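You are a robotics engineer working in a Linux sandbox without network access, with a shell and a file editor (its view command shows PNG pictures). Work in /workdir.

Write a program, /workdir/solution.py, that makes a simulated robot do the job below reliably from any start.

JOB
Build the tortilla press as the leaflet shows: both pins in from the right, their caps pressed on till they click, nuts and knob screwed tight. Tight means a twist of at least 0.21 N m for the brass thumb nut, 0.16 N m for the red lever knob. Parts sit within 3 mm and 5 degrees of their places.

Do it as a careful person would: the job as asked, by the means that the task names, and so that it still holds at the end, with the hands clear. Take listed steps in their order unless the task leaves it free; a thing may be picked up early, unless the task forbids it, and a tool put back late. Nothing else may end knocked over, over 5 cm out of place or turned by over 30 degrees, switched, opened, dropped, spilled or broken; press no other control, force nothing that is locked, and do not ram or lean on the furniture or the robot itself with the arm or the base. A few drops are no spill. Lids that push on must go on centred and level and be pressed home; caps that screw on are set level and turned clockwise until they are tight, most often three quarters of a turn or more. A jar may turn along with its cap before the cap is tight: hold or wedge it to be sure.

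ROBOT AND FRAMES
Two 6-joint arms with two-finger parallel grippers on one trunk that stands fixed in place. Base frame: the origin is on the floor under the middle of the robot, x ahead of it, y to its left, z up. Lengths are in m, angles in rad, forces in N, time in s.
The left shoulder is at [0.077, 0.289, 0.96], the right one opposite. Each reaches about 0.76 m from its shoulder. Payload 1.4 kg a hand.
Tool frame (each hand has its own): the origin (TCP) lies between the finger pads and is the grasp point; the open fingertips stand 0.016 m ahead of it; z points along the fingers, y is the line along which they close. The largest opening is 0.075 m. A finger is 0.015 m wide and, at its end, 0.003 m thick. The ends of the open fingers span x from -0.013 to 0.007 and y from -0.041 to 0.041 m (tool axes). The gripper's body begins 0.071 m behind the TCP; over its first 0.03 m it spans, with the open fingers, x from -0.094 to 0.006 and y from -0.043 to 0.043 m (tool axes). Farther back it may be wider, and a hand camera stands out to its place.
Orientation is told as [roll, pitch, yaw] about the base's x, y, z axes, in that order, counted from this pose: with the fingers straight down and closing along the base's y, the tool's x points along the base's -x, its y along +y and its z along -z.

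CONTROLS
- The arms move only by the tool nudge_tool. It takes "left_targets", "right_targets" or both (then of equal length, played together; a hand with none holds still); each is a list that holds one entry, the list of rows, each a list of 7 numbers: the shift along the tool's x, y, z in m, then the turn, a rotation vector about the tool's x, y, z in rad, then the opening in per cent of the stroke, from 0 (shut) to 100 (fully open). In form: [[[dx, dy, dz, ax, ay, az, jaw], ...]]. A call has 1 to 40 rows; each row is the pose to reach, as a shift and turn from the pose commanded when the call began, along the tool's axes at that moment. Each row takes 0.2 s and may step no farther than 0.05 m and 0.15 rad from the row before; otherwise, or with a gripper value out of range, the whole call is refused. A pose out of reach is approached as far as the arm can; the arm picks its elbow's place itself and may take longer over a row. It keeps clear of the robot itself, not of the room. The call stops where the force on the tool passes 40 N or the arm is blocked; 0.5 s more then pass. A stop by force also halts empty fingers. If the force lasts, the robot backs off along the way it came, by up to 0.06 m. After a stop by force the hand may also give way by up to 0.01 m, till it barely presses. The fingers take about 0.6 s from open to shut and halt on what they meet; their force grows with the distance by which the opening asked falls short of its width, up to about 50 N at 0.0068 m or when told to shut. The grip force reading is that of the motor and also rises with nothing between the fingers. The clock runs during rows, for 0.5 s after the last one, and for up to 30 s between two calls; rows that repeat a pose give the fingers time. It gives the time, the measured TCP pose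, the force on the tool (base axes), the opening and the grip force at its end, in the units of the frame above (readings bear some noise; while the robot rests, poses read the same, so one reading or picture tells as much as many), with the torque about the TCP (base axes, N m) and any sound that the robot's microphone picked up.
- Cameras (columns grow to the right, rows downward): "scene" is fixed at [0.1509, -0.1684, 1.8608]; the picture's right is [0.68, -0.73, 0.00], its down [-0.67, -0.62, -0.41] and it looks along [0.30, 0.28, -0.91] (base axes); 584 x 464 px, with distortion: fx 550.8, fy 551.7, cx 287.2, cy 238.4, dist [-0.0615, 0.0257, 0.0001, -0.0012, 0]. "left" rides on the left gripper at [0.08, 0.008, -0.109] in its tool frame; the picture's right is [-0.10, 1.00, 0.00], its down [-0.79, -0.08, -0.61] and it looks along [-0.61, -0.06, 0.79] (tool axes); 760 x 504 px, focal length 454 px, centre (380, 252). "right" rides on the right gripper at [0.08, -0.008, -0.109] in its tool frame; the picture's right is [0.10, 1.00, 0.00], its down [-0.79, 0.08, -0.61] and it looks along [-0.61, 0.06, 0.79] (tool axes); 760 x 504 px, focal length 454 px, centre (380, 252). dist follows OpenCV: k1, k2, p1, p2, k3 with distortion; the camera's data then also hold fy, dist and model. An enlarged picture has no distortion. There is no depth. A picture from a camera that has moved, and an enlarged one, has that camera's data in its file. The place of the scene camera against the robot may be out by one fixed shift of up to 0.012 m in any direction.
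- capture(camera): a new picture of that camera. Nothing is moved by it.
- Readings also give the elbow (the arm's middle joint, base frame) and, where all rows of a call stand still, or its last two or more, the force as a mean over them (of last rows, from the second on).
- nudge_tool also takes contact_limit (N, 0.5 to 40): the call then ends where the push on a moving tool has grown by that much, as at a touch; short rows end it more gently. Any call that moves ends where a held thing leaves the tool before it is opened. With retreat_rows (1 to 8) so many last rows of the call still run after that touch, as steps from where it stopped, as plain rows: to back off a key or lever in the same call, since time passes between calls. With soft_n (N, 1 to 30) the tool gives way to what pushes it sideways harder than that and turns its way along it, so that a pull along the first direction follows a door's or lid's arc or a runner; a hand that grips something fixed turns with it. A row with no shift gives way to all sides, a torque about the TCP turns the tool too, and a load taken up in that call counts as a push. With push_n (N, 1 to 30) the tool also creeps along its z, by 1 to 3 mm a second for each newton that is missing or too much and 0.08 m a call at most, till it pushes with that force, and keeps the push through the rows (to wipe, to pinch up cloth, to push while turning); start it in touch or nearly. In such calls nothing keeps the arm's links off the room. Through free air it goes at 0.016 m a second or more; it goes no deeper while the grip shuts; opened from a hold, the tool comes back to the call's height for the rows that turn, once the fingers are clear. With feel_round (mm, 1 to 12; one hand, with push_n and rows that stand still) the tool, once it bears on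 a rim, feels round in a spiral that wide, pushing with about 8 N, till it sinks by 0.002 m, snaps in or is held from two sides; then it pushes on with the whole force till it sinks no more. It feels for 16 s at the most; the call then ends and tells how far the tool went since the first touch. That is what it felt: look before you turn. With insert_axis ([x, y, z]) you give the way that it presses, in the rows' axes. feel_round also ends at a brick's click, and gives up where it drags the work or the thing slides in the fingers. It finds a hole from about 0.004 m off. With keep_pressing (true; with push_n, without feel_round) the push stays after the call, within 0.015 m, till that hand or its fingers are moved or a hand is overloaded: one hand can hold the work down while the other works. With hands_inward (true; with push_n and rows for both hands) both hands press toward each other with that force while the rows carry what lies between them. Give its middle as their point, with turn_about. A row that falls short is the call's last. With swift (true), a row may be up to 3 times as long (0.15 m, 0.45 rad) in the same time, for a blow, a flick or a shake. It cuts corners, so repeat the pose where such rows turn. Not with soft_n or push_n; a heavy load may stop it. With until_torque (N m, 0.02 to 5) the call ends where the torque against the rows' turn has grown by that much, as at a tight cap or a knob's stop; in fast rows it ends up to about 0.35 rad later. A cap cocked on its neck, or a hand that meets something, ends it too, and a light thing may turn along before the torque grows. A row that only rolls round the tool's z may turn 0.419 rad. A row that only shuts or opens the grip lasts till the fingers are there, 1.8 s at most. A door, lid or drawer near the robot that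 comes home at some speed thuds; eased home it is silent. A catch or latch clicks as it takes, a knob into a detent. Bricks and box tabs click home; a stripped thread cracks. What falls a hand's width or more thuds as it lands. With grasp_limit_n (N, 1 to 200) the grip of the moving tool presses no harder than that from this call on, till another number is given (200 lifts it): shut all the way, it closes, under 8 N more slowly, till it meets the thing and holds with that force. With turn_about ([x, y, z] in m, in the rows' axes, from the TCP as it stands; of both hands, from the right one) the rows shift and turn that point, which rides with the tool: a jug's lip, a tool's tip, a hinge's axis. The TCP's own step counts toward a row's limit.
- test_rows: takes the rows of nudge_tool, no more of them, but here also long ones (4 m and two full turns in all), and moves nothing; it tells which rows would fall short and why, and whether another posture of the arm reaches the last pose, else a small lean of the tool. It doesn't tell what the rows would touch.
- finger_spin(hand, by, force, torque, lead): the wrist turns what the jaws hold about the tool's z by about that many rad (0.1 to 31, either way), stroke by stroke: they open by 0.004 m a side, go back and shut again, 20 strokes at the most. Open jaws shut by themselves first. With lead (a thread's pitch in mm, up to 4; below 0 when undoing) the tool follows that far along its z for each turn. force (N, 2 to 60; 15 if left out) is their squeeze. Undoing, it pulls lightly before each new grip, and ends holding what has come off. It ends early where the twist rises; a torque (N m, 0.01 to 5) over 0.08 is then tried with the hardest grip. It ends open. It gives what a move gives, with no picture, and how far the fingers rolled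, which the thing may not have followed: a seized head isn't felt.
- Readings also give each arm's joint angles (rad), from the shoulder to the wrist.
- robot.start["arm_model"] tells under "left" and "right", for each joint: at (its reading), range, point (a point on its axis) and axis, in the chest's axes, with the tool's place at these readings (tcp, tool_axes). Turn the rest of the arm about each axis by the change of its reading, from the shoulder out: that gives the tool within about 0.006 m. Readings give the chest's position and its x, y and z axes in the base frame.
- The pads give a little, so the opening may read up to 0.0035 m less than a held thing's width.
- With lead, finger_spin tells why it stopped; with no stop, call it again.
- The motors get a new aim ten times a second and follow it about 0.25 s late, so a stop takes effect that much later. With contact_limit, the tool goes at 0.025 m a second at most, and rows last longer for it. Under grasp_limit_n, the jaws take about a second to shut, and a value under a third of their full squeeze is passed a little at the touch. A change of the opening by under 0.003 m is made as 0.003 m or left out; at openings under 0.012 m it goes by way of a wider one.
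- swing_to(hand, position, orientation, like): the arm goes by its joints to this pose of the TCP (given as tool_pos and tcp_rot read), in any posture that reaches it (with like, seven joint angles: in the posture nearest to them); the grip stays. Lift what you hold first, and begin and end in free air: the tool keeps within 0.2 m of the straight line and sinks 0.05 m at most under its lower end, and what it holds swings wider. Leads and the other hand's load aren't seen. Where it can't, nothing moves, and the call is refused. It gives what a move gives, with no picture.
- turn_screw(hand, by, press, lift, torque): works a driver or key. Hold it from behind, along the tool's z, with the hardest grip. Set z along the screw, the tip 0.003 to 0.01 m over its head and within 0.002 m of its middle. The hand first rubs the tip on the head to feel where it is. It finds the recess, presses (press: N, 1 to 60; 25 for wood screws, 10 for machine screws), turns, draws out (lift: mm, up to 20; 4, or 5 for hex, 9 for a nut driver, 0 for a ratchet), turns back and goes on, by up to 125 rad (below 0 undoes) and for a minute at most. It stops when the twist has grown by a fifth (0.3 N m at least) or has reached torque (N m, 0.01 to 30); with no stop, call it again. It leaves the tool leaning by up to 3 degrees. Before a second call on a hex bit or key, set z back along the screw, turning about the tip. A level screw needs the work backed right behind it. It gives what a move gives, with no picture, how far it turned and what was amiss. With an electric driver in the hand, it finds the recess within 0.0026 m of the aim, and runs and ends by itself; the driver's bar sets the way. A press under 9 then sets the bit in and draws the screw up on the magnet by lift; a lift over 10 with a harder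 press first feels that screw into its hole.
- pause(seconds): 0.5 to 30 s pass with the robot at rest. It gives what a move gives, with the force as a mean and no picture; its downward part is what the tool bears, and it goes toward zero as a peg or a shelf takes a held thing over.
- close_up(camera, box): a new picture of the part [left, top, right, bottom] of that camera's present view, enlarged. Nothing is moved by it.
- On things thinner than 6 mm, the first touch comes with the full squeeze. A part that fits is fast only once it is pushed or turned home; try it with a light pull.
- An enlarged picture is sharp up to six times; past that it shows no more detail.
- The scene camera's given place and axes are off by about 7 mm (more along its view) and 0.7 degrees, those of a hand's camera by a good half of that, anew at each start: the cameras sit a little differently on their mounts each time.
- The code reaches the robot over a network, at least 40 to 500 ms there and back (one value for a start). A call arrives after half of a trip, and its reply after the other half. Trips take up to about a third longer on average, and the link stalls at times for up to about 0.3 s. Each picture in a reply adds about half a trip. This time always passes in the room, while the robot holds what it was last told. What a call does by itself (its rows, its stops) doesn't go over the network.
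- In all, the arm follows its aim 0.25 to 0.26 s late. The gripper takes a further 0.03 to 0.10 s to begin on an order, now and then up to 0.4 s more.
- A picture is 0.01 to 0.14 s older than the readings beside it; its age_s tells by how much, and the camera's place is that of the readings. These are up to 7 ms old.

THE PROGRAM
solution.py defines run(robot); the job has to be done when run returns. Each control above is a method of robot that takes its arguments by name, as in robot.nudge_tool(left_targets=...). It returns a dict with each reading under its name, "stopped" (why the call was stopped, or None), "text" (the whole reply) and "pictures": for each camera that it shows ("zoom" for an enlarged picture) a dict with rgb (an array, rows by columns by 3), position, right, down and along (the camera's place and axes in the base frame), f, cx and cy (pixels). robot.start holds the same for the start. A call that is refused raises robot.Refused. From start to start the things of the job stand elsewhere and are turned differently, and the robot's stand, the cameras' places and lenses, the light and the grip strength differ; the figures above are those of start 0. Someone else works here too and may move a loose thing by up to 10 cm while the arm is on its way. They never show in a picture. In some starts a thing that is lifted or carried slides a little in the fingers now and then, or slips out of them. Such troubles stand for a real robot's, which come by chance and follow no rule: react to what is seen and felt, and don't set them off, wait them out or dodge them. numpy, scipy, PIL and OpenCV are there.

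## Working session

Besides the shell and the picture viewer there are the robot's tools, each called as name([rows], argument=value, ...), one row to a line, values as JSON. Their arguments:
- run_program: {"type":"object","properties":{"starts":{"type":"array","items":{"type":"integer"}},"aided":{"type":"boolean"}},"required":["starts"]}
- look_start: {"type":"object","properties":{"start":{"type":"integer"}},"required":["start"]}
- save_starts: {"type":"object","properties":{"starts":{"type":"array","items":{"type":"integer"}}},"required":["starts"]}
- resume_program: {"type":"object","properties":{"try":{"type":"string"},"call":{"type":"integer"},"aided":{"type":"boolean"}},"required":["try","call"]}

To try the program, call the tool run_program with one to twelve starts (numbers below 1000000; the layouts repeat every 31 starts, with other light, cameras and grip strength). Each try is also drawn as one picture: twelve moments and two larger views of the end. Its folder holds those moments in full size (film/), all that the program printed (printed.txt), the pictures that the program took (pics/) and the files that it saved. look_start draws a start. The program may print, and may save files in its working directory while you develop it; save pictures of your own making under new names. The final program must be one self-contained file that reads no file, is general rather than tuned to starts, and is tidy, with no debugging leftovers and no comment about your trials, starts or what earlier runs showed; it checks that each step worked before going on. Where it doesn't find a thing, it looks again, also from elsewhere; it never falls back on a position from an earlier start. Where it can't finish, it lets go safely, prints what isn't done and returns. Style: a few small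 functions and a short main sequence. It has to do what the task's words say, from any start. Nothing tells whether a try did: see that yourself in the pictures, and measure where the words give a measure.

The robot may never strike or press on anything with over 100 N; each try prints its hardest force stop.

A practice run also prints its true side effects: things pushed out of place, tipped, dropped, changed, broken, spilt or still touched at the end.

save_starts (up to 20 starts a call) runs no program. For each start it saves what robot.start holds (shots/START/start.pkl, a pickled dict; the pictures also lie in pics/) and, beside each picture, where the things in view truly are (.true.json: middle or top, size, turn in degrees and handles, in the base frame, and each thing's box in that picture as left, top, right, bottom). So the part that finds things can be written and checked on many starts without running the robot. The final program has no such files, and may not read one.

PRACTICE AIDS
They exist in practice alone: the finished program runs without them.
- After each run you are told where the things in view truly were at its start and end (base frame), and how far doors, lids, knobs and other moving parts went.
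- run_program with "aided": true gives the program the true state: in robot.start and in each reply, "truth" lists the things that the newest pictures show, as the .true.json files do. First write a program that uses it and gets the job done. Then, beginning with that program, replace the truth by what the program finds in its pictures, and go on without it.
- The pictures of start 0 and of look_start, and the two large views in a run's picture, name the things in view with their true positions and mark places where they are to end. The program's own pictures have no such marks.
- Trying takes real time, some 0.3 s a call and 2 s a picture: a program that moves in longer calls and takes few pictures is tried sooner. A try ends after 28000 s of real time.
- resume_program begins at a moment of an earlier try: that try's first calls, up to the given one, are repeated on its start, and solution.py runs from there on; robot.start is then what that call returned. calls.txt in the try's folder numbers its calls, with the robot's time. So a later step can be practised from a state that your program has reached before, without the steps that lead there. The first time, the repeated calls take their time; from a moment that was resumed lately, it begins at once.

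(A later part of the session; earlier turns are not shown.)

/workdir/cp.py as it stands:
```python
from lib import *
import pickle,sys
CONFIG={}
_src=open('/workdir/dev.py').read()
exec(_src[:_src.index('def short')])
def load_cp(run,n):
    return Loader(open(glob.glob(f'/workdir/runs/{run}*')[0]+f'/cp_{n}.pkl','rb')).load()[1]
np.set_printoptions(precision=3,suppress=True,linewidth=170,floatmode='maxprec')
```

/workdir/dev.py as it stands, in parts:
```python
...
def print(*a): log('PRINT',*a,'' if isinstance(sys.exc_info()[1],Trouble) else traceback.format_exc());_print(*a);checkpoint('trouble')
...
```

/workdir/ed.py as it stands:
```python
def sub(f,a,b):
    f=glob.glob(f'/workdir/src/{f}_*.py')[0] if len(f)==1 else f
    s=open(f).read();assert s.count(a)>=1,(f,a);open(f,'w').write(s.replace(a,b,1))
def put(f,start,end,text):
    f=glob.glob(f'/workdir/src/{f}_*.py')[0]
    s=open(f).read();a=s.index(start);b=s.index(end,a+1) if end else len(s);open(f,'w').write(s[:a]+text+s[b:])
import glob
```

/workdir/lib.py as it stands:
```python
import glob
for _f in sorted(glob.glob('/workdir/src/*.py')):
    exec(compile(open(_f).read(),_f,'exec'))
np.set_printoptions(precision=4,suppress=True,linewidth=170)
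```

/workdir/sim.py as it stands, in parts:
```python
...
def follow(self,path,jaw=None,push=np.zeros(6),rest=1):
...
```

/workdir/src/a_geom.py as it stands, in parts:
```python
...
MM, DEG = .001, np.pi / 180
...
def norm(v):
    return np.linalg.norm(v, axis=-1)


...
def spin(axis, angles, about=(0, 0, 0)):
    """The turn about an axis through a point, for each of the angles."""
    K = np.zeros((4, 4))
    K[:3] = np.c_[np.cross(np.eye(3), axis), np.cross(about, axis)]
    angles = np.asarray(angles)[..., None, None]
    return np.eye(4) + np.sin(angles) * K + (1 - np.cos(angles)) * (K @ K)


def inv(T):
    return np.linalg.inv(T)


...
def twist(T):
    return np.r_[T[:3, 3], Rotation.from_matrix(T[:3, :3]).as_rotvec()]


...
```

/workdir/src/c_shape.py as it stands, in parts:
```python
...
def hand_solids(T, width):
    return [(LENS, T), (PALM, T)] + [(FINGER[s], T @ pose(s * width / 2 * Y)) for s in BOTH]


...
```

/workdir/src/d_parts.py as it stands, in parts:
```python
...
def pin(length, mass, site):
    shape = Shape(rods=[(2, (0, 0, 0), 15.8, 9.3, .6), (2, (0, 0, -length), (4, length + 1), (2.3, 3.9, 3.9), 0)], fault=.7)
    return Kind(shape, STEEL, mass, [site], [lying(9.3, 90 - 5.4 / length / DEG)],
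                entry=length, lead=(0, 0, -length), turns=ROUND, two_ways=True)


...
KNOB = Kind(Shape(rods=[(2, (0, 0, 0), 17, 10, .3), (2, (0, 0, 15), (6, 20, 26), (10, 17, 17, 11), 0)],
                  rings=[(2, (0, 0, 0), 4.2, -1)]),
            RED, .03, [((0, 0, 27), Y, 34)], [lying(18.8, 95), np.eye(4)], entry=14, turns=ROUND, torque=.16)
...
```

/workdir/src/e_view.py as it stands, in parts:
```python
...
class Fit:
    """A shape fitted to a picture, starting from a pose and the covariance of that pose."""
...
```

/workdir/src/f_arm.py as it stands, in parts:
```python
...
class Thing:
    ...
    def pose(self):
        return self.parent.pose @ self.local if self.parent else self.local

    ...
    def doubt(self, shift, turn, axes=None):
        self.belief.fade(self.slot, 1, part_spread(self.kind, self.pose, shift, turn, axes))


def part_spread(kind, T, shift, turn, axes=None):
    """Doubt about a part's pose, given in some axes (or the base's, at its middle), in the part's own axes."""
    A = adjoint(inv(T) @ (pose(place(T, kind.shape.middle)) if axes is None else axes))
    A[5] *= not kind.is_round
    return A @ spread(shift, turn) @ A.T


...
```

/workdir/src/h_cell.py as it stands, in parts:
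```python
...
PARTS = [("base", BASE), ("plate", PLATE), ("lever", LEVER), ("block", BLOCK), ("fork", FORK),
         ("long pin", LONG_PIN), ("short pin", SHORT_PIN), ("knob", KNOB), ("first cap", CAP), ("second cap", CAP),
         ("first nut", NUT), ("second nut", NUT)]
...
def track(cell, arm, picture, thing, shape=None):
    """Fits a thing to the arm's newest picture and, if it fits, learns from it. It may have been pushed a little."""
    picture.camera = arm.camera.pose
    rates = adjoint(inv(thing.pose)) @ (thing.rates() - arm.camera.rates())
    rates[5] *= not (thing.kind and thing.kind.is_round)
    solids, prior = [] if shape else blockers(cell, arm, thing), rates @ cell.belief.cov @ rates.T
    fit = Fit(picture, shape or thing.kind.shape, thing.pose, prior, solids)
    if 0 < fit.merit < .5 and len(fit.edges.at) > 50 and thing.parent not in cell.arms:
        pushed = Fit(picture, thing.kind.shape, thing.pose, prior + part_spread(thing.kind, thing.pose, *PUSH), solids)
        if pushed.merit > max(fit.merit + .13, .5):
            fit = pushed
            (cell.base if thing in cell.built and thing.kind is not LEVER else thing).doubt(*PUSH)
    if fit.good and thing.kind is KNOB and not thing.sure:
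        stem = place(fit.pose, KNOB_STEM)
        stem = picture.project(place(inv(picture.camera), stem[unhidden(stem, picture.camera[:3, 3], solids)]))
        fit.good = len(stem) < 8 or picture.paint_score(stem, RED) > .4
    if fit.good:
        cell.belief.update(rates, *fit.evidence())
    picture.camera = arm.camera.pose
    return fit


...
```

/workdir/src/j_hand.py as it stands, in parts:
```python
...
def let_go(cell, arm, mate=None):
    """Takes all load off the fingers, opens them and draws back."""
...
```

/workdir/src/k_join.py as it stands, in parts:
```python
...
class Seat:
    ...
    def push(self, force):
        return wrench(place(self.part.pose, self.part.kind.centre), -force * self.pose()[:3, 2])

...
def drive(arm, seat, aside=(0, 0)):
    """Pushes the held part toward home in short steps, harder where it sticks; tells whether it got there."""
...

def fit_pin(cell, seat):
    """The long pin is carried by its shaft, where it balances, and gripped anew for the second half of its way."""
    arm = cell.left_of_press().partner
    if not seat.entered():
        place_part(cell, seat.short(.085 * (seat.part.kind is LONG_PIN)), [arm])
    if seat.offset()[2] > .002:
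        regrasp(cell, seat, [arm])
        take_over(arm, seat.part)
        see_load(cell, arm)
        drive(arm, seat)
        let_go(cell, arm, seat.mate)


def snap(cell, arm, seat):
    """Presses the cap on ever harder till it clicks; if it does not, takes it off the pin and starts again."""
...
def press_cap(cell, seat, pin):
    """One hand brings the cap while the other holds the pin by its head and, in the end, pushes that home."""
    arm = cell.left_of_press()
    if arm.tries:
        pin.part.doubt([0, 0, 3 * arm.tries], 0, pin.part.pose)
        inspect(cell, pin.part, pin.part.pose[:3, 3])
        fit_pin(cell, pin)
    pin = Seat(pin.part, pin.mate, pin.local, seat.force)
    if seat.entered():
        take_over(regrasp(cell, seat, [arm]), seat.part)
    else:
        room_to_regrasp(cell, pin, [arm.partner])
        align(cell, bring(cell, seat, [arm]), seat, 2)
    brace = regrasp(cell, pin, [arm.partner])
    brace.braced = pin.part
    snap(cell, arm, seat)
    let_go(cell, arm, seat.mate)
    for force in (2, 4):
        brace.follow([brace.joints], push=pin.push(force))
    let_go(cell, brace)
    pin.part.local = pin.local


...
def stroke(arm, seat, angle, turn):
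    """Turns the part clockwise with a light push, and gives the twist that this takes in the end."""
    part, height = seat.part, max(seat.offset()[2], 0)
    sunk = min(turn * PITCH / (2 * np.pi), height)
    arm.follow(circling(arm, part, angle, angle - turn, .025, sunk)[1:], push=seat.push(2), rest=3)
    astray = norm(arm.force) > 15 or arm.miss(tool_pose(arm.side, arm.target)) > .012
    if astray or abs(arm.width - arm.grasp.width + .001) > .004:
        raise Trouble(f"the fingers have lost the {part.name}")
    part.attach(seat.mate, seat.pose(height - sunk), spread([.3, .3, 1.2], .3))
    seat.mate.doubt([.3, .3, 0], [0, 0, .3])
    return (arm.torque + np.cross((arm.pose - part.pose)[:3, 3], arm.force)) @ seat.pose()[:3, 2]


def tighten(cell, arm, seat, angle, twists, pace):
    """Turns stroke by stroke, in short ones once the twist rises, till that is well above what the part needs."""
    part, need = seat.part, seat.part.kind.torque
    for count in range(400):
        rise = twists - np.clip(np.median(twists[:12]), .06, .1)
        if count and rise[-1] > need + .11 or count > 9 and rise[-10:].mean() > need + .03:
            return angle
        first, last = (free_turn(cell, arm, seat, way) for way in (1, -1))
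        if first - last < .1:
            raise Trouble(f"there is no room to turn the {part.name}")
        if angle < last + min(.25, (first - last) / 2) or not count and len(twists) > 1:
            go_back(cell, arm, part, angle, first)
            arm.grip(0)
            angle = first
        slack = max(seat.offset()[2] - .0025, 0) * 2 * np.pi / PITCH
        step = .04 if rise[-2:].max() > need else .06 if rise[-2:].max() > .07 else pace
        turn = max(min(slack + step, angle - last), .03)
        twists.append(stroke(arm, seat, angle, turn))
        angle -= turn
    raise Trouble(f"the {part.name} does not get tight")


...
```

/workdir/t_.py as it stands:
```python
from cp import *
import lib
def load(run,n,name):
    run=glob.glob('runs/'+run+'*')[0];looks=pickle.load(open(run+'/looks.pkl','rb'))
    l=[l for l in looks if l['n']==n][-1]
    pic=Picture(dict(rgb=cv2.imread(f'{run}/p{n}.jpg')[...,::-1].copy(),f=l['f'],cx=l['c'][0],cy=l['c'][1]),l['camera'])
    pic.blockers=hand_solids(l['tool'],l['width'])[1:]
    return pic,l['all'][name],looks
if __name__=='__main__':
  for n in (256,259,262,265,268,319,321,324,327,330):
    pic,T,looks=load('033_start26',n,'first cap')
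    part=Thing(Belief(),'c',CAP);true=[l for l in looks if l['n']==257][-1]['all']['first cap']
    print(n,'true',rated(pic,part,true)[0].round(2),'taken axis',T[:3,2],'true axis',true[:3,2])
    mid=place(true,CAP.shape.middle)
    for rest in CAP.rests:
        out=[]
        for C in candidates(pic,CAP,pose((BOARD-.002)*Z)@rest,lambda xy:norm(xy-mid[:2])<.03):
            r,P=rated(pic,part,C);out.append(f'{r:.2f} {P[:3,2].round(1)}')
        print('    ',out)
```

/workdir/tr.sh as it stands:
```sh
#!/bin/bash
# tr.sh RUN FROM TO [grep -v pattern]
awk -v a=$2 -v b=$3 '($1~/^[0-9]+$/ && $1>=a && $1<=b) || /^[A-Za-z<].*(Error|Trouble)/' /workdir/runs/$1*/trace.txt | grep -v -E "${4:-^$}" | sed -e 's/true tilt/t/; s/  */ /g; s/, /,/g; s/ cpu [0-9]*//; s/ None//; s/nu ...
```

```bash
cd /workdir && cp -r src old/src_pre_e9 && cat > e9.py <<'EOF'
from ed import *
# (a)
sub('k','''def fit_pin(cell, seat):''','''def push_home(cell, arm, pin):
    """Pushes a pin lightly by its head, so that the head is sure to bear on its mate, and lets go."""
    for force in (2, 4):
        arm.follow([arm.joints], push=pin.push(force))
    let_go(cell, arm, pin.mate)
    pin.part.doubt([0, 0, 3], 0, pin.part.pose)


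def fit_pin(cell, seat):''')
sub('k','''        drive(arm, seat)
        let_go(cell, arm, seat.mate)


def snap''','''        drive(arm, seat)
        push_home(cell, arm, seat)


def snap''')
sub('k','''    for force in (2, 4):
        brace.follow([brace.joints], push=pin.push(force))
    let_go(cell, brace)
''','''    push_home(cell, brace, pin)
''')
# (a2)
sub('h','len(fit.edges.at) > 50 and thing.parent not in cell.arms:','len(fit.edges.at) > (100 if thing.parent else 50) and thing.parent not in cell.arms:')
sub('h','if pushed.merit > max(fit.merit + .13, .5):','if pushed.merit > max(fit.merit + .13, .5) and len(pushed.edges.at) > .9 * len(fit.edges.at):')
# (d)
sub('k','norm(arm.force) > 15 or','norm(arm.force) > 25 or')
# (e)
sub('k','''    part, need = seat.part, seat.part.kind.torque
    for count in range(400):''','''    part, need, widest = seat.part, seat.part.kind.torque, 0
    for count in range(400):''')
sub('k','''        if first - last < .1:
''','''        widest = max(widest, first - last)
        if first - last < max(.1, widest / 4):
''')
EOF
python e9.py && cat sim.py && cat src/d_parts.py && cat show.py
```

```text
"""sim.py layouts... : dry run of the whole job with an ideal robot (no physics, no pictures). layout+100*k = perturbed."""
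from tpaint import *
import sys,time,traceback,lib
G=vars(lib)
NAMES={'press base':['base'],'pressing plate':['plate'],'pressure block':['block'],'lever fork':['fork'],'press lever':['lever'],'long pin':['long pin'],'short pin':['short pin'],'red pin cap':['first cap','second cap'],'brass thumb nut':['first nut','second nut'],'red lever knob':['knob']}
class Fake: pass
class S: out=[];t=0;cell=None;verbose=False;hits=set()
def note(x):
    S.out.append(x)
    if S.verbose: print(x,flush=True)
def follow(self,path,jaw=None,push=np.zeros(6),rest=1):
    path=np.array(path);cell=S.cell;S.t+=.2*(len(path)+rest)+.7
    if room(path-self.errors[0]).min()<min(.07,room(self.q)-.01): note(f'!reach {room(path-self.errors[0]).min():.2f}');raise FellShort('stopped')
    if jaw is not None: self.jaw=jaw;self.width=jaw if jaw else self.grasp.width-.001
    if len(path)>1:
        solids=[s for s in cell.around(self)]
        if self.grasp and not self.held: solids=[s for s in solids if not any(s[0] is p.kind.shape and p.known and norm(p.middle-self.pose[:3,3])<p.kind.shape.radius+.02 and p.kind.is_round for p in cell.parts.values())]
        gap=clearance(self,path[::2],self.width,solids)[:,0].min()
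        if gap<-.005: note(f'!hit{gap*1e3:.0f}:'+sys._getframe(1).f_code.co_name+'<'+sys._getframe(2).f_code.co_name)
    self.errors[1:]=0;self.q=path[-1]-self.errors[0];self.correct(np.zeros(24));self.push=push;self.target=path[-1];self.force=np.zeros(3)
Arm.follow=follow;Arm.anchor=lambda self:None;Arm.picture=lambda self,focus=None,reach=0:View(self.camera.pose)
class F: pass
def track(cell,arm,picture,thing,shape=None):
    fit=Fit.__new__(Fit);e=fit.edges=Edges(picture,thing.kind.shape,thing.pose,blockers(cell,arm,thing))
    fit.hidden=len(e.at)<20;fit.good=not fit.hidden
    if fit.good:
        rates=adjoint(inv(thing.pose))@(thing.rates()-arm.camera.rates());rates[5]*=not thing.kind.is_round
        fit.trust=.75*e.trust;fit.found=np.zeros(len(e.at))
        cell.belief.update(rates,*fit.evidence())
    return fit
def tilt(arm): return f"{np.degrees(np.arccos(min(1,-arm.pose[2,2]))):.0f}"
def wrap_fn(name,after):
    f=G[name]
    def g(*a,**k):
        r=f(*a,**k);after(r,*a);return r
    G[name]=g
def put_down(cell,station):
    arm,part=station.arm,station.arm.held
    T=station.poses[-1]@G['carry'](cell,station);arm.move(T@inv(part.local));note(f'>{tilt(arm)}@'+','.join(f'{x*1e3:.0f}' for x in place(inv(cell.base.pose),part.middle)));G['let_go'](cell,arm)
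def snap(cell,arm,seat): G['peck'](cell,arm,seat.short(.005));arm.move(seat.tool(0));arm.clicks+=1;note(f'brace{tilt(arm.partner)}')
_stroke=G['stroke']
def stroke(arm,seat,angle,turn):
    _stroke(arm,seat,angle,turn);return .6*(seat.offset()[2]<1e-5)
def survey(cell):
    for arm in cell.arms[::-1]: park(cell,arm)
    cell.floor=BOARD
def hunt(cell,part,near): raise Trouble('lost '+part.name)
G.update(track=track,recheck=lambda *a:False,way_round=lambda *a:2,put_down=put_down,snap=snap,stroke=stroke,survey=survey,hunt=hunt,print=lambda *a:note('\n   !!'+' '.join(a)+('' if isinstance(sys.exc_info()[1],Trouble) else traceback.format_exc()[-600:])))
wrap_fn('take_hold',lambda r,cell,arm,part,*a:note(f'{part.name[0]}{part.name[-3:]}:{arm.side[0].upper()}{tilt(arm)}'))
wrap_fn('align',lambda r,cell,arm,seat,*a:note(f'={tilt(arm)}~{seat.doubt()*1e3:.1f}'))
wrap_fn('aim_camera',lambda r,*a:r or note('noview'))
wrap_fn('verify',lambda r,*a:note('|'))
_go=G['go_back']
def go_back(cell,arm,part,angle,first):
    if not S.out[-1].startswith('sw'): note(f'sw{first-angle:.1f}')
    _go(cell,arm,part,angle,first)
G['go_back']=go_back
def make(n):
    s=n%100;rng=np.random.default_rng(n)
    r=Fake();r.start=pickle.load(open(f'shots/{s}/start.pkl','rb'));cell=Cell(r);left={k:list(v) for k,v in NAMES.items()}
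    big=n>=100
    for arm in cell.arms: arm.errors[0]+=rng.normal(size=6)*Arm.DOUBTS[0]*big;arm.correct(np.zeros(24))
    shift=pose(rng.normal(size=3)*[.012,.015,0]*big)
    for t in truth(s):
        if left.get(t['name']):
            k,P=from_truth(t);part=cell.parts[left[t['name']].pop(0)]
            if big: P=shift@(spin(Z,rng.normal()*.06,t['centre']) if k not in CRADLES else np.eye(4))@P
            if k is KNOB and big: P=spin(Z,rng.uniform(0,6.3),place(P,k.shape.middle))@P
            part.attach(None,P,part_spread(k,P,5,3))
    cell.origin=np.r_[cell.base.middle[:2],TABLE]
    return cell
def play(n):
    S.cell=cell=make(n);S.out=[];S.t=0;t0=time.process_time();G['Cell']=lambda robot:cell
    missing=[p.name for p in cell.parts.values() if not p.known]
    if missing: note(f'MISSING {missing}')
    try: G['run'](None)
    except Exception: note(traceback.format_exc()[-700:])
    return f'{n} {"OK" if len(cell.built)==12 else "FAIL"} cpu{time.process_time()-t0:.0f} t{S.t:.0f} '+' '.join(S.out)
def upto(n,k):
    """cell with the first k steps taken as done"""
    S.cell=cell=make(n);cell.floor=BOARD;S.out=[]
    for arm in cell.arms: follow(arm,[np.array([.7*np.sign(SHOULDER[arm.side][1]),-.1,0,-.3,0,0])])
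    for name,mate,local,force,join in STEPS[:k]:
        p=cell.parts[name]
        if not p.cradled: cell.spots.append(spot_under(p))
        else: cell.cradles.append((CRADLES[p.kind],p.pose))
        p.cradled=False;p.attach(cell.parts[mate],cell.parts[mate].pose@local,spread(.5,.3));cell.built.append(p);cell.seats[p]=Seat(p,cell.parts[mate],local,force);cell.arms[0].clicks+=p.kind is CAP
    name,mate,local,force,join=STEPS[k]
    return cell,Seat(cell.parts[name],cell.parts[mate],local,force)
if __name__=='__main__':
    S.verbose='-v' in sys.argv
    for n in [int(a) for a in sys.argv[1:] if a.isdigit()]: print(play(n),flush=True)

# ---------------------------------------------------------------- the parts
# Sizes in mm. Each part goes into its place along its own -z; on the press, x points to the hinge, y to the left.

class Kind:
    def __init__(self, shape, paint, mass=0., sites=(), rests=(np.eye(4),), falls=(), entry=0, lead=(0, 0, 0),
                 turns=1, two_ways=False, torque=0.):
        """A site is a point to grip, the axis to close along, the width there and an extra cost. Rests are the ways in
        which the part lies, falls those that it may take when dropped. The entry is how far from its place it first
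        meets its mate, and the lead where. It looks the same in so many turns about z."""
        self.shape, self.paint, self.mass, self.rests, self.falls = shape, paint, mass, rests, falls
        self.entry, self.lead, self.is_round = entry * MM, np.array(lead) * MM, turns == ROUND
        self.two_ways, self.torque = two_ways, torque
        self.likes = spin(Z, np.arange(turns) * 2 * np.pi / turns)
        cloud = RANDOM.uniform(shape.corners.min(0), shape.corners.max(0), (6000, 3))
        inside = cloud[shape.distance(cloud) < 0]
        self.centre = inside.mean(0) * [not self.is_round, not self.is_round, 1]
        self.core = inside[shape.distance(inside) < -.0015][:40]
        self.grasps = [grasp for site in sites for grasp in grasps_at(self, *site)]


class Grasp:
    def __init__(self, tool, width, cost=0., play=.016):
        self.tool, self.width, self.cost = tool, width, cost
        self.opening = min(width + play, .075)


def grasps_at(kind, point, axis, width, cost=0):
    """Tool poses in the part's frame, for each lean of the fingers and each depth of their bite."""
    site = frame(np.array(point) * MM, axis, np.cross(axis, X) if axis[2] else Z)
    patch = place(site, list(product(np.linspace(-.012, .012, 9) * (not kind.is_round), [0], np.linspace(-.012, .012, 25))))
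    patch = patch[kind.shape.distance(patch + axis * (width / 2 - 2) * MM) < 0]
    leans = [*range(15, 150, 15), *[37, 52, 67] * (kind.torque > 0)] if kind.is_round else range(-60, 75, 15)
    for lean, flip, bite in product(leans, (0, np.pi), (0, 4, 7, 11, 15)):
        tool = site @ spin(Y, lean * DEG) @ spin(Z, flip) @ DOWN @ pose((bite * MM - TIP) * Z)
        x, _, z = place(inv(tool), patch).T
        touch = np.mean((z < TIP - MM) & (x < .0055) & (x > .9 * (z - TIP) - .0045))
        hand = np.concatenate([place(T, shape.skin) for shape, T in hand_solids(tool, (width + 8) * MM)])
        if touch > .12 and kind.shape.distance(hand).min() > .0015:
            off_centre = norm(site[:2, 3] - kind.centre[:2])
            yield Grasp(tool, width * MM, cost + .12 / touch + 1.5 * np.exp(-bite / 4) + 4 * off_centre)


def lying(height, tilt=90, axis=Y):
    return pose([0, 0, height * MM], axis * tilt * DEG)


def pin(length, mass, site):
    shape = Shape(rods=[(2, (0, 0, 0), 15.8, 9.3, .6), (2, (0, 0, -length), (4, length + 1), (2.3, 3.9, 3.9), 0)], fault=.7)
    return Kind(shape, STEEL, mass, [site], [lying(9.3, 90 - 5.4 / length / DEG)],
                entry=length, lead=(0, 0, -length), turns=ROUND, two_ways=True)


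ROUND = 24
DARK, LIGHT, STEEL, RED, BRASS = (.55, .42), (.47, .8), (.1, .12), (1.35, .18), (.35, 1.4)
BASE = Kind(Shape(
    [((-132, -85, 0), (111.8, 85, 30.3), 2), ((107.4, -63, 29), (114.9, 63, 41.8), .5),
     ((83.2, 62, 29), (114.9, 85, 54), .5), ((83.2, -85, 29), (114.9, -62, 54), .5)],
    [(2, (-110, 68 * s, 29), 34.5, 3.9, 0) for s in BOTH],
    rings=[(1, (95, y * s, 42.1), 4.6, out * s) for s in BOTH for y, out in ((85, 1), (62, -1))]
    + [(2, (-110, 68 * s, 64.2), 3, 1) for s in BOTH] + [(2, (0, 0, 30.3), 70, 1)]), DARK)
PLATE = Kind(Shape(
    [((-79.5, -80, 0), (80.1, 80, 22), 1.5), ((-75.1, -20, 19), (65.4, 20, 39.8), 1.5),
     ((77, -61.1, 2.7), (88, 61.1, 20.7), .3)],
    [(1, (95, -61.1, 12.1), 122.2, 11.5, .3)] + [(2, (x, 0, 39), 12.2, 3.85, 0) for x in (12.1, 40.1)],
    rings=[(1, (95, 61.1 * s, 12.1), 4.4, s) for s in BOTH] + [(2, (x, 0, 52.2), 2.8, 1) for x in (12.1, 40.1)]),
    DARK, .45, [((8, 0, 31), Y, 40), ((26.1, 0, 47), X, 35.7, 5)], entry=23, lead=(95, 0, 0))
BLOCK = Kind(Shape([((-27, -18, 0), (27, 18, 21.7), .5)], rings=[(2, (14 * s, 0, 21.7), 4.7, 1) for s in BOTH]),
             LIGHT, .03, [((0, 0, 11), Y, 36), ((0, 0, 11), X, 54)], falls=[lying(18, 90, X), lying(27)],
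             entry=12.4, turns=2)
FORK = Kind(Shape(
    [((-20, -85, 0), (20, 85, 12), .5), ((4.7, -17, 11), (17.8, 17, 61.8), .5),
     ((-17.8, 15.8, 11), (17.8, 30, 93.2), .5), ((-17.8, -30, 11), (17.8, -15.8, 93.2), .5)],
    rings=[(1, (0, y * s, 75.5), 4.6, out * s) for s in BOTH for y, out in ((30, 1), (15.8, -1))]
    + [(2, (0, 68 * s, 12), 4.7, 1) for s in BOTH]),
    LIGHT, .12, [((0, 0, 80), Y, 60)] + [((0, 23 * s, 80), X, 35.6) for s in BOTH],
    falls=[lying(20, 91.5 * s) for s in BOTH], entry=34, two_ways=True)
LEVER = Kind(Shape(
    [((7.8, -14.8, -12.1), (249.6, 14.8, 12.1), 1.5)],
    [(1, (0, -14.8, 0), 29.6, 12.9, .3), (2, (228.7, 0, 11), 14.5, 3.9, 0)],
    rings=[(1, (0, 14.8 * s, 0), 4.5, s) for s in BOTH] + [(2, (228.7, 0, 26.2), 3, 1)]),
    DARK, .12, [((x, 0, 0), Y, 29.6) for x in (120, 85, 155)] + [((85, 0, 0), s * Z, 24.2) for s in BOTH],
    [lying(12.5, 0)], [lying(14.8, 90 * s, X) for s in BOTH], entry=31, two_ways=True)
LONG_PIN, SHORT_PIN = pin(184.7, .1, ((0, 0, -60), Y, 7.8)), pin(74.5, .06, ((0, 0, 8), Y, 18.6))
CAP = Kind(Shape(rods=[(2, (0, 0, 0), (19.1, 22.1), (9, 9, 5.9), 0)], rings=[(2, (0, 0, 0), 4.2, -1)]),
           RED, .005, [((0, 0, 11), Y, 18)], [lying(9), np.eye(4)], entry=12, turns=ROUND, two_ways=True)
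NUT = Kind(Shape(rods=[(2, (0, 0, 0), 9, 8.9, .3), (2, (0, 0, 8), 12.2, 13.8, .3)],
                 rings=[(2, (0, 0, 20.2), 4.2, 1), (2, (0, 0, 0), 4.2, -1)], fault=.3),
           BRASS, .05, [((0, 0, 14), Y, 27.4)], [np.eye(4), lying(13.4), lying(7.8, 61), lying(20.2, 180)],
           entry=22, turns=ROUND, torque=.21)
KNOB = Kind(Shape(rods=[(2, (0, 0, 0), 17, 10, .3), (2, (0, 0, 15), (6, 20, 26), (10, 17, 17, 11), 0)],
                  rings=[(2, (0, 0, 0), 4.2, -1)]),
            RED, .03, [((0, 0, 27), Y, 34)], [lying(18.8, 95), np.eye(4)], entry=14, turns=ROUND, torque=.16)

KNOB_STEM = RANDOM.permutation(rod_corners(2, (0, 0, 2), 6, 7)) * MM
KNOB.core[::2] = KNOB_STEM[:20]
HEAD_GRASPS = SHORT_PIN.grasps
CRADLES = {kind: Shape(rods=[(2, (0, 0, z - 5), 10, 9, 0) for z in at])
           for kind, at in ((LONG_PIN, (-12, -160)), (SHORT_PIN, (-12, -55)), (CAP, (10,)))}
"""show.py RUN n[:crop] ... : overlays of tracked parts on the pictures of these calls -> /tmp/m.png"""
from ov import *
from mont import mont
import sys,pickle
run=glob.glob('/workdir/runs/'+sys.argv[1]+'*')[0];looks=pickle.load(open(run+'/looks.pkl','rb'));K=dict(PARTS);ims=[]
for a in sys.argv[2:]:
    n,_,name=a.partition(':');raw=n.endswith('r');n=int(n.rstrip('r'));L=[l for l in looks if l['n']==n];l=L[-1]
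    pic=Picture(dict(rgb=cv2.imread(f'{run}/p{n}.jpg')[...,::-1].copy(),f=l['f'],cx=l['c'][0],cy=l['c'][1]),l['camera'])
    names=list(dict.fromkeys(x['name'] for x in L[::-1]));items=[] if raw else [(K[m].shape,l['all'][m]) for m in names]
    name=name.replace('_',' ')
    at=place(l['all'][name],K[name].lead) if name else None
    im=overlay(pic,items,hand_solids(l['tool'],l['width'])[1:],2 if name else 1,250 if name else None,at)
    im=np.ascontiguousarray(im);cv2.putText(im,str(n),(5,20),0,.7,(255,255,0),2);ims.append(im)
mont(ims,min(len(ims),3 if ims[0].shape[1]<600 else 2))
```

```bash
cd /workdir && cat dev.py build.py; W=200 ./tr.sh 033_start25 1110 1150 | head -120
```

```text
# ======== development tracing (never in the final file)
import pickle,time,os,sys,json,traceback,io
np.set_printoptions(precision=1,suppress=True,linewidth=200,floatmode='fixed')
NAMES={'press base':['base'],'pressing plate':['plate'],'pressure block':['block'],'lever fork':['fork'],'press lever':['lever'],'long pin':['long pin'],'short pin':['short pin'],'red pin cap':['first cap','second cap'],'brass thumb nut':['first nut','second nut'],'red lever knob':['knob']}
class Dev: n=0;t=0;depth=0;cell=None;looks=[];out=None;truth={};calls=[];robot=None
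def log(*a):
    Dev.out.write(f"{Dev.n:4d} {Dev.t:6.1f} "+' '*Dev.depth+' '.join(str(x) for x in a)+'\n');Dev.out.flush()
def things_of(t,T):
    if isinstance(t,dict):
        if 'name' in t: T.append(t)
        else:
            for v in t.values(): things_of(v,T)
    elif isinstance(t,list):
        for v in t: things_of(v,T)
    return T
class Spy:
    def __init__(s,robot): s.robot=robot;s.start=robot.start;s.Refused=robot.Refused
    def __getattr__(s,name):
        if name.startswith('__'): raise AttributeError(name)
        def call(**k):
            if Dev.t>CONFIG.get('cap',5200): raise KeyboardInterrupt
            try: r=getattr(s.robot,name)(**k)
            except s.robot.Refused as e: Dev.n+=1;log('REFUSED',name,e);raise
            Dev.n+=1;Dev.t=r.get('time',Dev.t);Dev.truth=things_of(r.get('truth'),[]) or Dev.truth
            Dev.calls.append((Dev.n,name,k,{a:b for a,b in r.items() if a not in('pictures','truth')}))
            if name in('capture','close_up'):
                Dev.pic=(Dev.n,r['pictures'][k['camera'] if name=='capture' else 'zoom']);Dev.saved=False
            else:
                side=k.get('hand') or [a for a in('left','right') if a+'_targets' in k][0] if name!='pause' else 'left'
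                rows=len(k[side+'_targets'][0]) if side+'_targets' in k else ''
                extra=[l for l in r['text'].splitlines() if not l.startswith(('time','left_','right_','chest','left joints','right joints'))]
                log('.',name[:5],side[0],rows,{a:b for a,b in k.items() if a not in('left_targets','right_targets','hand','position','like','orientation')} or '',
                    f"w{r[side+'_grip_width']*1e3:.1f} g{r[side+'_gripper_force']} F{r.get(side+'_mean force',r[side+'_contact_force'])} T{r[side+'_wrist_torque']}",'STOP '+str(r['stopped']) if r['stopped'] else '',*extra)
            return r
        return call
def truth_error(part):
    ts=[t for t in Dev.truth if part.name in NAMES.get(t['name'],())]
    if not ts or not part.known: return ''
    t=min(ts,key=lambda t:norm(part.middle-t['centre']))
    return f"err{(part.middle-t['centre'])*1e3} true tilt {t['tilt']} yaw {t['yaw']}"
def statics():
    out={}
    for k,v in globals().items():
        if isinstance(v,(Kind,Shape)): out[k]=v
        if isinstance(v,Kind): out[k+'.shape']=v.shape
        if isinstance(v,dict) and k.isupper():
            for i,x in enumerate(v.values()):
                if isinstance(x,Shape): out[f'{k}.{i}']=x
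    out.update({k:globals()[k] for k in('Cell','Arm','Thing','Belief','Grasp','Seat')})
    return out
class Saver(pickle.Pickler):
    def persistent_id(s,o):
        if isinstance(o,Spy): return 'robot'
        if isinstance(o,(Kind,Shape,type)): return next((k for k,v in statics().items() if v is o),None)
class Loader(pickle.Unpickler):
    def persistent_load(s,k): return Dev.robot if k=='robot' else statics()[k]
def checkpoint(tag):
    if not Dev.cell: return
    for arm in Dev.cell.arms: arm.reply={k:v for k,v in arm.reply.items() if k not in('pictures','truth')}
    with open(f'cp_{Dev.n}.pkl','wb') as f: Saver(f).dump((Dev.n,Dev.cell))
    log('== checkpoint',tag)
def short(x):
    if isinstance(x,Thing): return x.name
    if isinstance(x,Arm): return x.side
    if isinstance(x,Seat): return 'seat of '+x.part.name
    if isinstance(x,(bool,np.bool_,int,str)) or x is None: return str(x)
    if isinstance(x,float): return f'{x:.4g}'
    if isinstance(x,Station): return f'station({x.arm.side})'
    if isinstance(x,(list,tuple)) and len(x)<5: return '['+','.join(short(y) for y in x)+']'
    return ''
def traced(name,cp=False):
    f=globals()[name]
    def g(*a,**k):
        if cp and Dev.cell: checkpoint(name)
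        log('>',name,*[short(x) for x in a if short(x)]);Dev.depth+=1;t0=time.process_time()
        try: r=f(*a,**k)
        except Trouble as e: Dev.depth-=1;log('<',name,'TROUBLE',e);raise
        Dev.depth-=1
        seat=next((x for x in a if isinstance(x,Seat)),None)
        note=f'offset {seat.offset()*1e3} turn {twist(inv(seat.pose())@seat.part.pose)[3:]/DEG}' if seat and seat.part.known else ''
        if r is not None or note or time.process_time()-t0>3: log('<',name,short(r),note,f'cpu {time.process_time()-t0:.0f}')
        return r
    globals()[name]=g
for _n in 'fetch insert regrasp survey hunt search search_press snap inspect plan_fetch take_hold pick_up carry let_go put_down make_room watch press_together align drive park way_round press_cap screw_down verify recover tighten'.split():
    if _n in globals(): traced(_n)
for _n in 'centre_lever recheck place_part fit_pin fit_cap screw_on peck stroke set_aside free_hands locate'.split(): traced(_n)
traced('do_step',True);STEPS=[(*s[:4],globals()[s[4].__name__ if 0 else n]) for s,n in zip(STEPS,[s[4].__name__ for s in STEPS])]
_print=print
def print(*a): log('PRINT',*a,'' if isinstance(sys.exc_info()[1],Trouble) else traceback.format_exc());_print(*a);checkpoint('trouble')
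_track=track
def track(cell,arm,picture,thing,shape=None):
    before=inv(arm.camera.pose)@thing.pose
    fit=_track(cell,arm,picture,thing,shape)
    if not Dev.saved:
        Dev.saved=True;cv2.imwrite(f'p{Dev.pic[0]}.jpg',picture.rgb[...,::-1],[1,95])
    if thing.kind:
        Dev.looks.append(dict(n=Dev.pic[0],f=picture.f,c=picture.centre,camera=arm.camera.pose,name=thing.name,pose=thing.pose,fit=fit.pose,good=fit.good,tool=arm.pose,width=arm.width,all={p.name:p.pose for p in cell.parts.values() if p.known},truth=Dev.truth))
        if not fit.hidden: log('see' if fit.good else 'NOT',arm.side[0],thing.name,f'n{len(fit.edges.at)} sh{fit.share:.2f} m{fit.merit:.2f}',fit.change[:3]*1e3,fit.change[3:]/DEG,truth_error(thing))
    return fit
_settle=Arm.settle
def settle(self,T,within,point=(0,0,.01)):
    _settle(self,T,within,point);log(f'settled {self.miss(T,point)*1e3:.1f}')
Arm.settle=settle
_Cell=Cell.__init__
def init(self,robot):
    _Cell(self,robot);Dev.cell=self
    if CONFIG.get('cp'):
        Dev.n,cell=Loader(open('/workdir/runs/'+CONFIG['cp'],'rb')).load()
        self.__dict__.update(cell.__dict__);self.arms[0].partner,self.arms[1].partner=self.arms[::-1]
        for a in self.arms: a.__dict__.setdefault('braced',None)
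        for name,mate,local,force,_ in STEPS: self.seats.setdefault(self.parts[name],Seat(self.parts[name],self.parts[mate],local,force))
Cell.__init__=init
_run=run
def run(robot):
    global survey
    Dev.out=open('trace.txt','w');Dev.robot=Spy(robot)
    if CONFIG.get('cp'): survey=lambda cell:None
    if CONFIG.get('steps'): del STEPS[CONFIG['steps']:]
    try: (globals().get('experiment') or _run)(Dev.robot)
    except (Exception,KeyboardInterrupt): log(traceback.format_exc());print(traceback.format_exc()[-600:])
    checkpoint('end');pickle.dump(Dev.looks,open('looks.pkl','wb'));pickle.dump(Dev.calls,open('calls.pkl','wb'))
    print('calls',Dev.n,'time',Dev.t,'cpu',round(time.process_time()))
"""build.py -> final; build.py dev [key=value ...] [extra.py] -> traced"""
import glob,sys
s='\n'.join(open(f).read().strip('\n')+'\n\n' for f in sorted(glob.glob('/workdir/src/*.py'))).rstrip('\n')+'\n'
if sys.argv[1:]:
    cfg={a.split('=')[0]:(int(v) if (v:=a.split('=')[1]).isdigit() else v) for a in sys.argv[1:] if '=' in a}
    s+=f'\n\nCONFIG={cfg!r}\n'+open('/workdir/dev.py').read()
    for f in sys.argv[1:]:
        if f.endswith('.py'): s+='\n\n'+open(f).read()
open('/workdir/solution.py','w').write(s)
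print(len(s.splitlines()),'lines')
1110 2853.3 see r base n140 sh0.74 m0.60 [-0.1 -1.1 -1.1] [-0.2 -0.3 0.1] 
1110 2853.3 > recheck right knob
1110 2853.3 < recheck False
1110 2853.3 see r knob n105 sh0.73 m0.67 [-0.0 -0.2 1.1] [-0.9 1.7 0.0] 
1110 2853.3 < inspect True
1110 2853.3 < locate
1110 2853.3 > make_room knob [,,]
1110 2853.3 > plan_fetch knob [station(left),station(right)]
1110 2853.3 < plan_fetch [[[station(right),station(right)],]]
1110 2853.3 < make_room [[[station(right),station(right)],]]
1110 2853.3 > pick_up knob station(right)
1110 2853.3 > take_hold right knob
1110 2853.3 > park left
1111 2862.7 . r 38 w49.7 g0.1 F[0.3,0.05,0.08] T[-0.01,-0.02,0.01] 
1112 2862.7 see r knob n100 sh0.73 m0.69 [-0.4 0.4 0.6] [-0.1 0.6 0.0] 
1113 2864.4 . r 3 w49.7 g0.1 F[-0.1,0.1,-0.3] T[0.02,0.01,-0.01] 
1114 2865.5 . r 2 w49.7 g0.0 F[-1.4,0.1,-0.5] T[-0.02,0.02,0.01] 
1114 2865.5 settled 0.8
1115 2865.5 see r knob n88 sh0.74 m0.68 [0.9 0.3 0.9] [0.1 0.4 0.0] 
1116 2867.0 . r 2 w49.7 g0.1 F[0.1,-0.3,0.3] T[0.02,0.02,-0.04] 
1116 2867.0 settled 0.8
1117 2868.5 . r 4 w31.9 g57.9 F[-0.52,-0.31,1.53] T[0.0,-0.05,-0.02] 
1118 2869.8 . r 3 w31.9 g58.3 F[-0.3,-1.2,-1.3] T[-0.04,0.01,0.0] 
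1119 2871.3 . r 4 w31.9 g57.5 F[0.1,0.3,-0.4] T[0.0,0.01,0.0] 
1119 2871.3 < fetch station(right)
1119 2871.3 > carry station(right)
1120 2871.3 see r knob n101 sh0.60 m0.59 [ 0.5 0.8 -1.2] [ 1.8 -0.2 -0.0] 
1121 2880.7 . r 40 w31.9 g58.0 F[-1.2,-1.2,-0.2] T[-0.04,0.03,0.0] 
1122 2881.6 . r 1 w31.9 g57.9 F[-0.93,-1.0,0.22] T[-0.01,0.0,-0.01] 
1122 2881.6 < carry
1122 2881.6 > peck right seat of knob
1122 2881.6 > align right seat of knob 2
1123 2881.6 see r lever n109 sh0.66 m0.49 [-0.8 -0.2 -0.7] [-0.2 0.1 0.1] 
1123 2881.6 see r knob n62 sh0.69 m0.61 [2.4 0.2 0.1] [ 0.4 -2.8 -0.0] 
1123 2881.6 > watch right seat of knob
1124 2888.3 . l 21 w33.6 g0.0 F[-0.04,0.06,0.59] T[0.0,0.01,0.01] 
1125 2888.3 see l lever n172 sh0.70 m0.62 [-0.9 0.1 -0.0] [ 0.1 -0.1 -0.1] 
1125 2888.3 NOT l knob n69 sh0.45 m0.25 [0.9 0.1 0.8] [ 0.1 -1.3 -0.0] 
1125 2888.3 < watch [lever] offset [ 3.4 2.0 28.6] turn [ 0.4 -2.5 -0.0]
1126 2889.9 . r 2 w31.9 g58.1 F[-0.8,-1.4,-0.7] T[0.03,0.01,0.03] 
1127 2891.0 . r 2 w31.9 g57.5 F[0.7,0.3,0.1] T[0.0,-0.02,0.03] 
1127 2891.0 settled 0.7
1127 2891.0 > watch right seat of knob
1128 2898.5 . l 28 w33.6 g0.0 F[1.29,-0.21,0.47] T[0.01,0.03,-0.05] 
1129 2898.5 see l base n135 sh0.76 m0.65 [-0.7 -0.6 0.4] [-0.1 0.0 0.0] 
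1129 2898.5 see l plate n139 sh0.75 m0.57 [-0.2 0.0 0.6] [ 0.1 -0.3 -0.1] 
1129 2898.5 see l long pin n24 sh0.79 m0.71 [ 0.3 0.0 -0.2] [ 0.0 0.0 -0.0] 
1129 2898.5 see l block n51 sh0.77 m0.59 [-0.1 0.1 0.0] [ 0.1 -0.0 -0.0] 
1129 2898.5 see l lever n126 sh0.79 m0.66 [-0.4 0.3 -0.3] [ 0.1 -0.1 -0.2] 
1129 2898.5 NOT l knob n47 sh0.51 m0.28 [-0.8 -0.4 1.1] [-0.1 2.4 0.0] 
1129 2898.5 < watch offset [ 0.2 0.4 13.6] turn [-0.1 0.2 -0.0]
1130 2900.2 . r 2 w31.9 g58.2 F[0.5,2.1,-0.1] T[0.0,-0.02,-0.01] 
1131 2901.3 . r 2 w31.9 g57.7 F[-0.6,-0.2,-1.0] T[0.02,-0.01,-0.03] 
1131 2901.3 settled 0.7
1131 2901.3 > watch right seat of knob
1132 2911.1 . l 40 w33.6 g0.1 F[0.6,0.5,-0.2] T[0.03,-0.02,-0.02] 
1133 2912.2 . l 2 w33.6 g0.1 F[0.32,0.0,0.06] T[0.03,0.0,-0.01] 
1134 2912.2 see l base n69 sh0.74 m0.53 [-0.6 0.5 -0.3] [0.0 0.1 0.0] 
1134 2912.2 see l plate n103 sh0.77 m0.66 [-0.0 0.0 0.2] [-0.0 -0.1 -0.0] 
1134 2912.2 see l block n41 sh0.79 m0.64 [0.1 0.3 0.1] [ 0.0 -0.0 -0.0] 
1134 2912.2 see l lever n152 sh0.75 m0.64 [ 0.1 0.0 -0.9] [ 0.4 -0.0 -0.1] 
1134 2912.2 NOT l knob n31 sh0.49 m0.16 [ 2.2 -0.5 1.9] [ 0.1 -0.8 0.0] 
1134 2912.2 < watch [base,plate,block,lever] offset [ 1.0 -0.0 15.2] turn [-0.1 0.1 0.1]
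1135 2913.8 . r 2 w31.9 g58.3 F[-1.0,-0.4,-0.4] T[-0.01,0.02,-0.01] 
1136 2915.0 . r 2 w31.9 g58.2 F[1.3,0.4,0.0] T[0.0,-0.01,-0.02] 
1137 2916.0 . r 2 w31.9 g57.6 F[1.3,0.9,-0.3] T[-0.01,0.0,-0.02] 
1137 2916.0 settled 1.0
1137 2916.0 > watch right seat of knob
1138 2920.3 . l 12 w33.6 g0.1 F[-0.78,-0.53,-0.21] T[0.02,0.01,0.01] 
1139 2920.3 see l base n82 sh0.78 m0.64 [-0.3 0.7 -0.7] [ 0.1 0.0 -0.0] 
1139 2920.3 see l plate n112 sh0.80 m0.71 [ 0.2 0.2 -0.0] [ 0.1 -0.1 -0.1] 
1139 2920.3 see l block n48 sh0.77 m0.61 [ 0.1 0.2 -0.1] [ 0.0 -0.0 -0.0] 
1139 2920.3 see l lever n159 sh0.74 m0.60 [ 0.0 -0.0 -0.6] [ 0.2 -0.0 -0.0] 
1139 2920.3 NOT l knob n35 sh0.49 m0.18 [-0.8 0.4 -0.7] [-0.0 0.7 -0.0] 
1139 2920.3 < watch [base,plate,block,lever] offset [ 0.1 -0.3 13.9] turn [-0.2 0.0 0.0]
1140 2921.9 . r 2 w31.9 g58.2 F[1.2,1.2,-0.9] T[-0.01,0.0,0.0] 
1140 2921.9 settled 0.7
1140 2921.9 < align offset [ 0.1 -0.3 14.0] turn [-0.2 0.0 0.0]
1141 2923.0 . r 2 w31.9 g58.5 F[0.4,0.0,0.3] T[-0.01,-0.01,0.0] 
1142 2924.1 . r 2 w31.9 g58.1 F[1.3,0.6,0.3] T[-0.04,0.04,-0.02] 
1143 2925.2 . r 2 w31.9 g57.8 F[1.0,0.2,0.0] T[-0.03,-0.02,-0.02] 
1144 2926.3 . r 2 w31.9 g57.9 F[-0.5,-0.5,0.0] T[0.0,-0.01,0.0] 
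1144 2926.3 settled 0.6
1144 2926.3 > drive right seat of knob
1145 2927.4 . r 2 w31.9 g57.9 F[-1.3,-1.0,0.7] T[0.0,0.06,-0.01] 
1146 2928.4 . r 2 w31.9 g58.2 F[0.3,0.1,0.2] T[-0.03,0.01,0.0] 
1147 2929.6 . r 2 w31.9 g57.8 F[1.2,0.6,1.6] T[-0.01,0.05,-0.02] 
1148 2930.7 . r 2 w31.9 g58.3 F[-0.3,0.1,1.8] T[0.0,0.04,0.02] 
1149 2931.7 . r 2 w31.9 g58.3 F[-0.3,0.8,3.2] T[-0.03,0.04,0.0] 
1149 2931.7 < drive False offset [1.6 0.0 5.5] turn [-0.3 -1.0 0.1]
1150 2931.7 see r lever n104 sh0.74 m0.53 [ 0.7 -0.3 0.1] [-0.2 0.1 -0.3] 
1150 2931.7 see r knob n62 sh0.70 m0.62 [0.4 0.1 0.3] [ 0.1 -0.3 -0.0] 
```

```bash
cd /workdir && cat > t_b.py <<'EOF'
from t_ import *
import time
run='033_start25'
pic,T0,looks=load(run,1123,'knob')
own=[l for l in looks if l['n']==1123][-1]
local=inv(own['tool'])@T0;w=own['width']
K=dict(PARTS)
for n in (1120,1123,1125,1129,1134,1139,1150):
    pic,T,_=load(run,n,'knob');l=[l for l in looks if l['n']==n][-1]
    tool=l['tool'] if n in(1120,1123,1150) else T@inv(local)
    solids=[(K[m].shape,P) for m,P in l['all'].items() if m!='knob']+pic.blockers+hand_solids(tool,w)[(1 if n in(1120,1123,1150) else 0):]
    pads=tool@pose(.008*Z);t0=time.time();out=[]
    for k in range(-3,4):
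        H=pads@spin(Y,k*12*DEG)@inv(pads)@T
        f=Fit(pic,KNOB.shape,H,part_spread(KNOB,H,[4,.3,4],[1,6,1],pads)+part_spread(KNOB,H,.7,.3),solids)
        d=twist(inv(pads)@f.pose@inv(T)@pads)
        out.append(f"{k}: m{f.merit:.2f} n{0 if f.hidden else len(f.edges.at)} {d[[0,2]]*1e3} {d[4]/DEG:.0f}")
    print(n,f'{time.time()-t0:.1f}s');print('   ','\n    '.join(out))
EOF
OMP_NUM_THREADS=1 python t_b.py
```

```text
1120 0.3s
    -3: m0.55 n80 [-2.244 -1.803] -32
    -2: m0.54 n77 [-2.202 -1.577] -23
    -1: m0.62 n63 [-0.642  0.023] -4
    0: m0.66 n103 [-2.949  4.873] 14
    1: m0.65 n103 [-2.77   4.673] 14
    2: m0.66 n103 [-2.746  4.764] 14
    3: m0.65 n103 [-2.642  4.575] 14
1123 0.3s
    -3: m0.55 n78 [-2.026 -0.67 ] -28
    -2: m0.57 n78 [-1.662 -1.478] -19
    -1: m0.60 n72 [-1.443  0.839] -5
    0: m0.62 n61 [-1.067  0.835] -3
    1: m0.64 n104 [-2.659  4.287] 17
    2: m0.63 n104 [-2.548  4.343] 17
    3: m0.61 n104 [-2.511  4.35 ] 17
1125 0.3s
    -3: m0.19 n72 [-6.094  5.718] -29
    -2: m0.22 n74 [-5.39   5.132] -27
    -1: m0.24 n70 [-3.777  4.637] -3
    0: m0.64 n65 [-2.975  5.793] 17
    1: m0.64 n63 [-2.83  5.99] 18
    2: m0.64 n64 [-2.814  5.996] 18
    3: m0.64 n64 [-2.838  6.006] 18
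1129 0.3s
    -3: m0.52 n75 [-5.203  6.209] -49
    -2: m0.38 n64 [-4.652  6.052] -20
    -1: m0.42 n53 [-1.505  2.243] 8
    0: m0.59 n58 [-1.077  6.35 ] 18
    1: m0.66 n59 [-2.648  5.857] 19
    2: m0.68 n59 [-2.695  5.775] 19
    3: m0.50 n58 [-1.161  8.039] 30
1134 0.3s
    -3: m0.00 n0 [-0.  0.] -36
    -2: m0.44 n44 [-3.715  6.66 ] -30
    -1: m0.33 n43 [-1.045 11.092] -23
    0: m0.51 n35 [-2.155  7.417] 10
    1: m0.65 n43 [-2.241  7.13 ] 15
    2: m0.63 n42 [-1.991  7.182] 16
    3: m0.70 n42 [-2.001  6.987] 17
1139 0.3s
    -3: m0.42 n71 [-4.09   6.823] -34
    -2: m0.44 n63 [-4.691  5.528] -30
    -1: m0.30 n59 [-2.29   8.433] -26
    0: m0.64 n42 [-0.092  6.934] 18
    1: m0.67 n44 [-1.561  6.307] 19
    2: m0.65 n41 [-0.091  6.609] 18
    3: m0.65 n47 [-1.137  6.717] 22
1150 0.3s
    -3: m0.54 n76 [-1.162 -1.433] -27
    -2: m0.58 n73 [-0.85  -1.569] -24
    -1: m0.59 n72 [-1.505  0.933] -6
    0: m0.62 n62 [ 0.165 -0.334] 1
    1: m0.59 n101 [-2.458  4.152] 17
    2: m0.59 n99 [-2.411  4.305] 17
    3: m0.57 n100 [-2.395  4.449] 17
```

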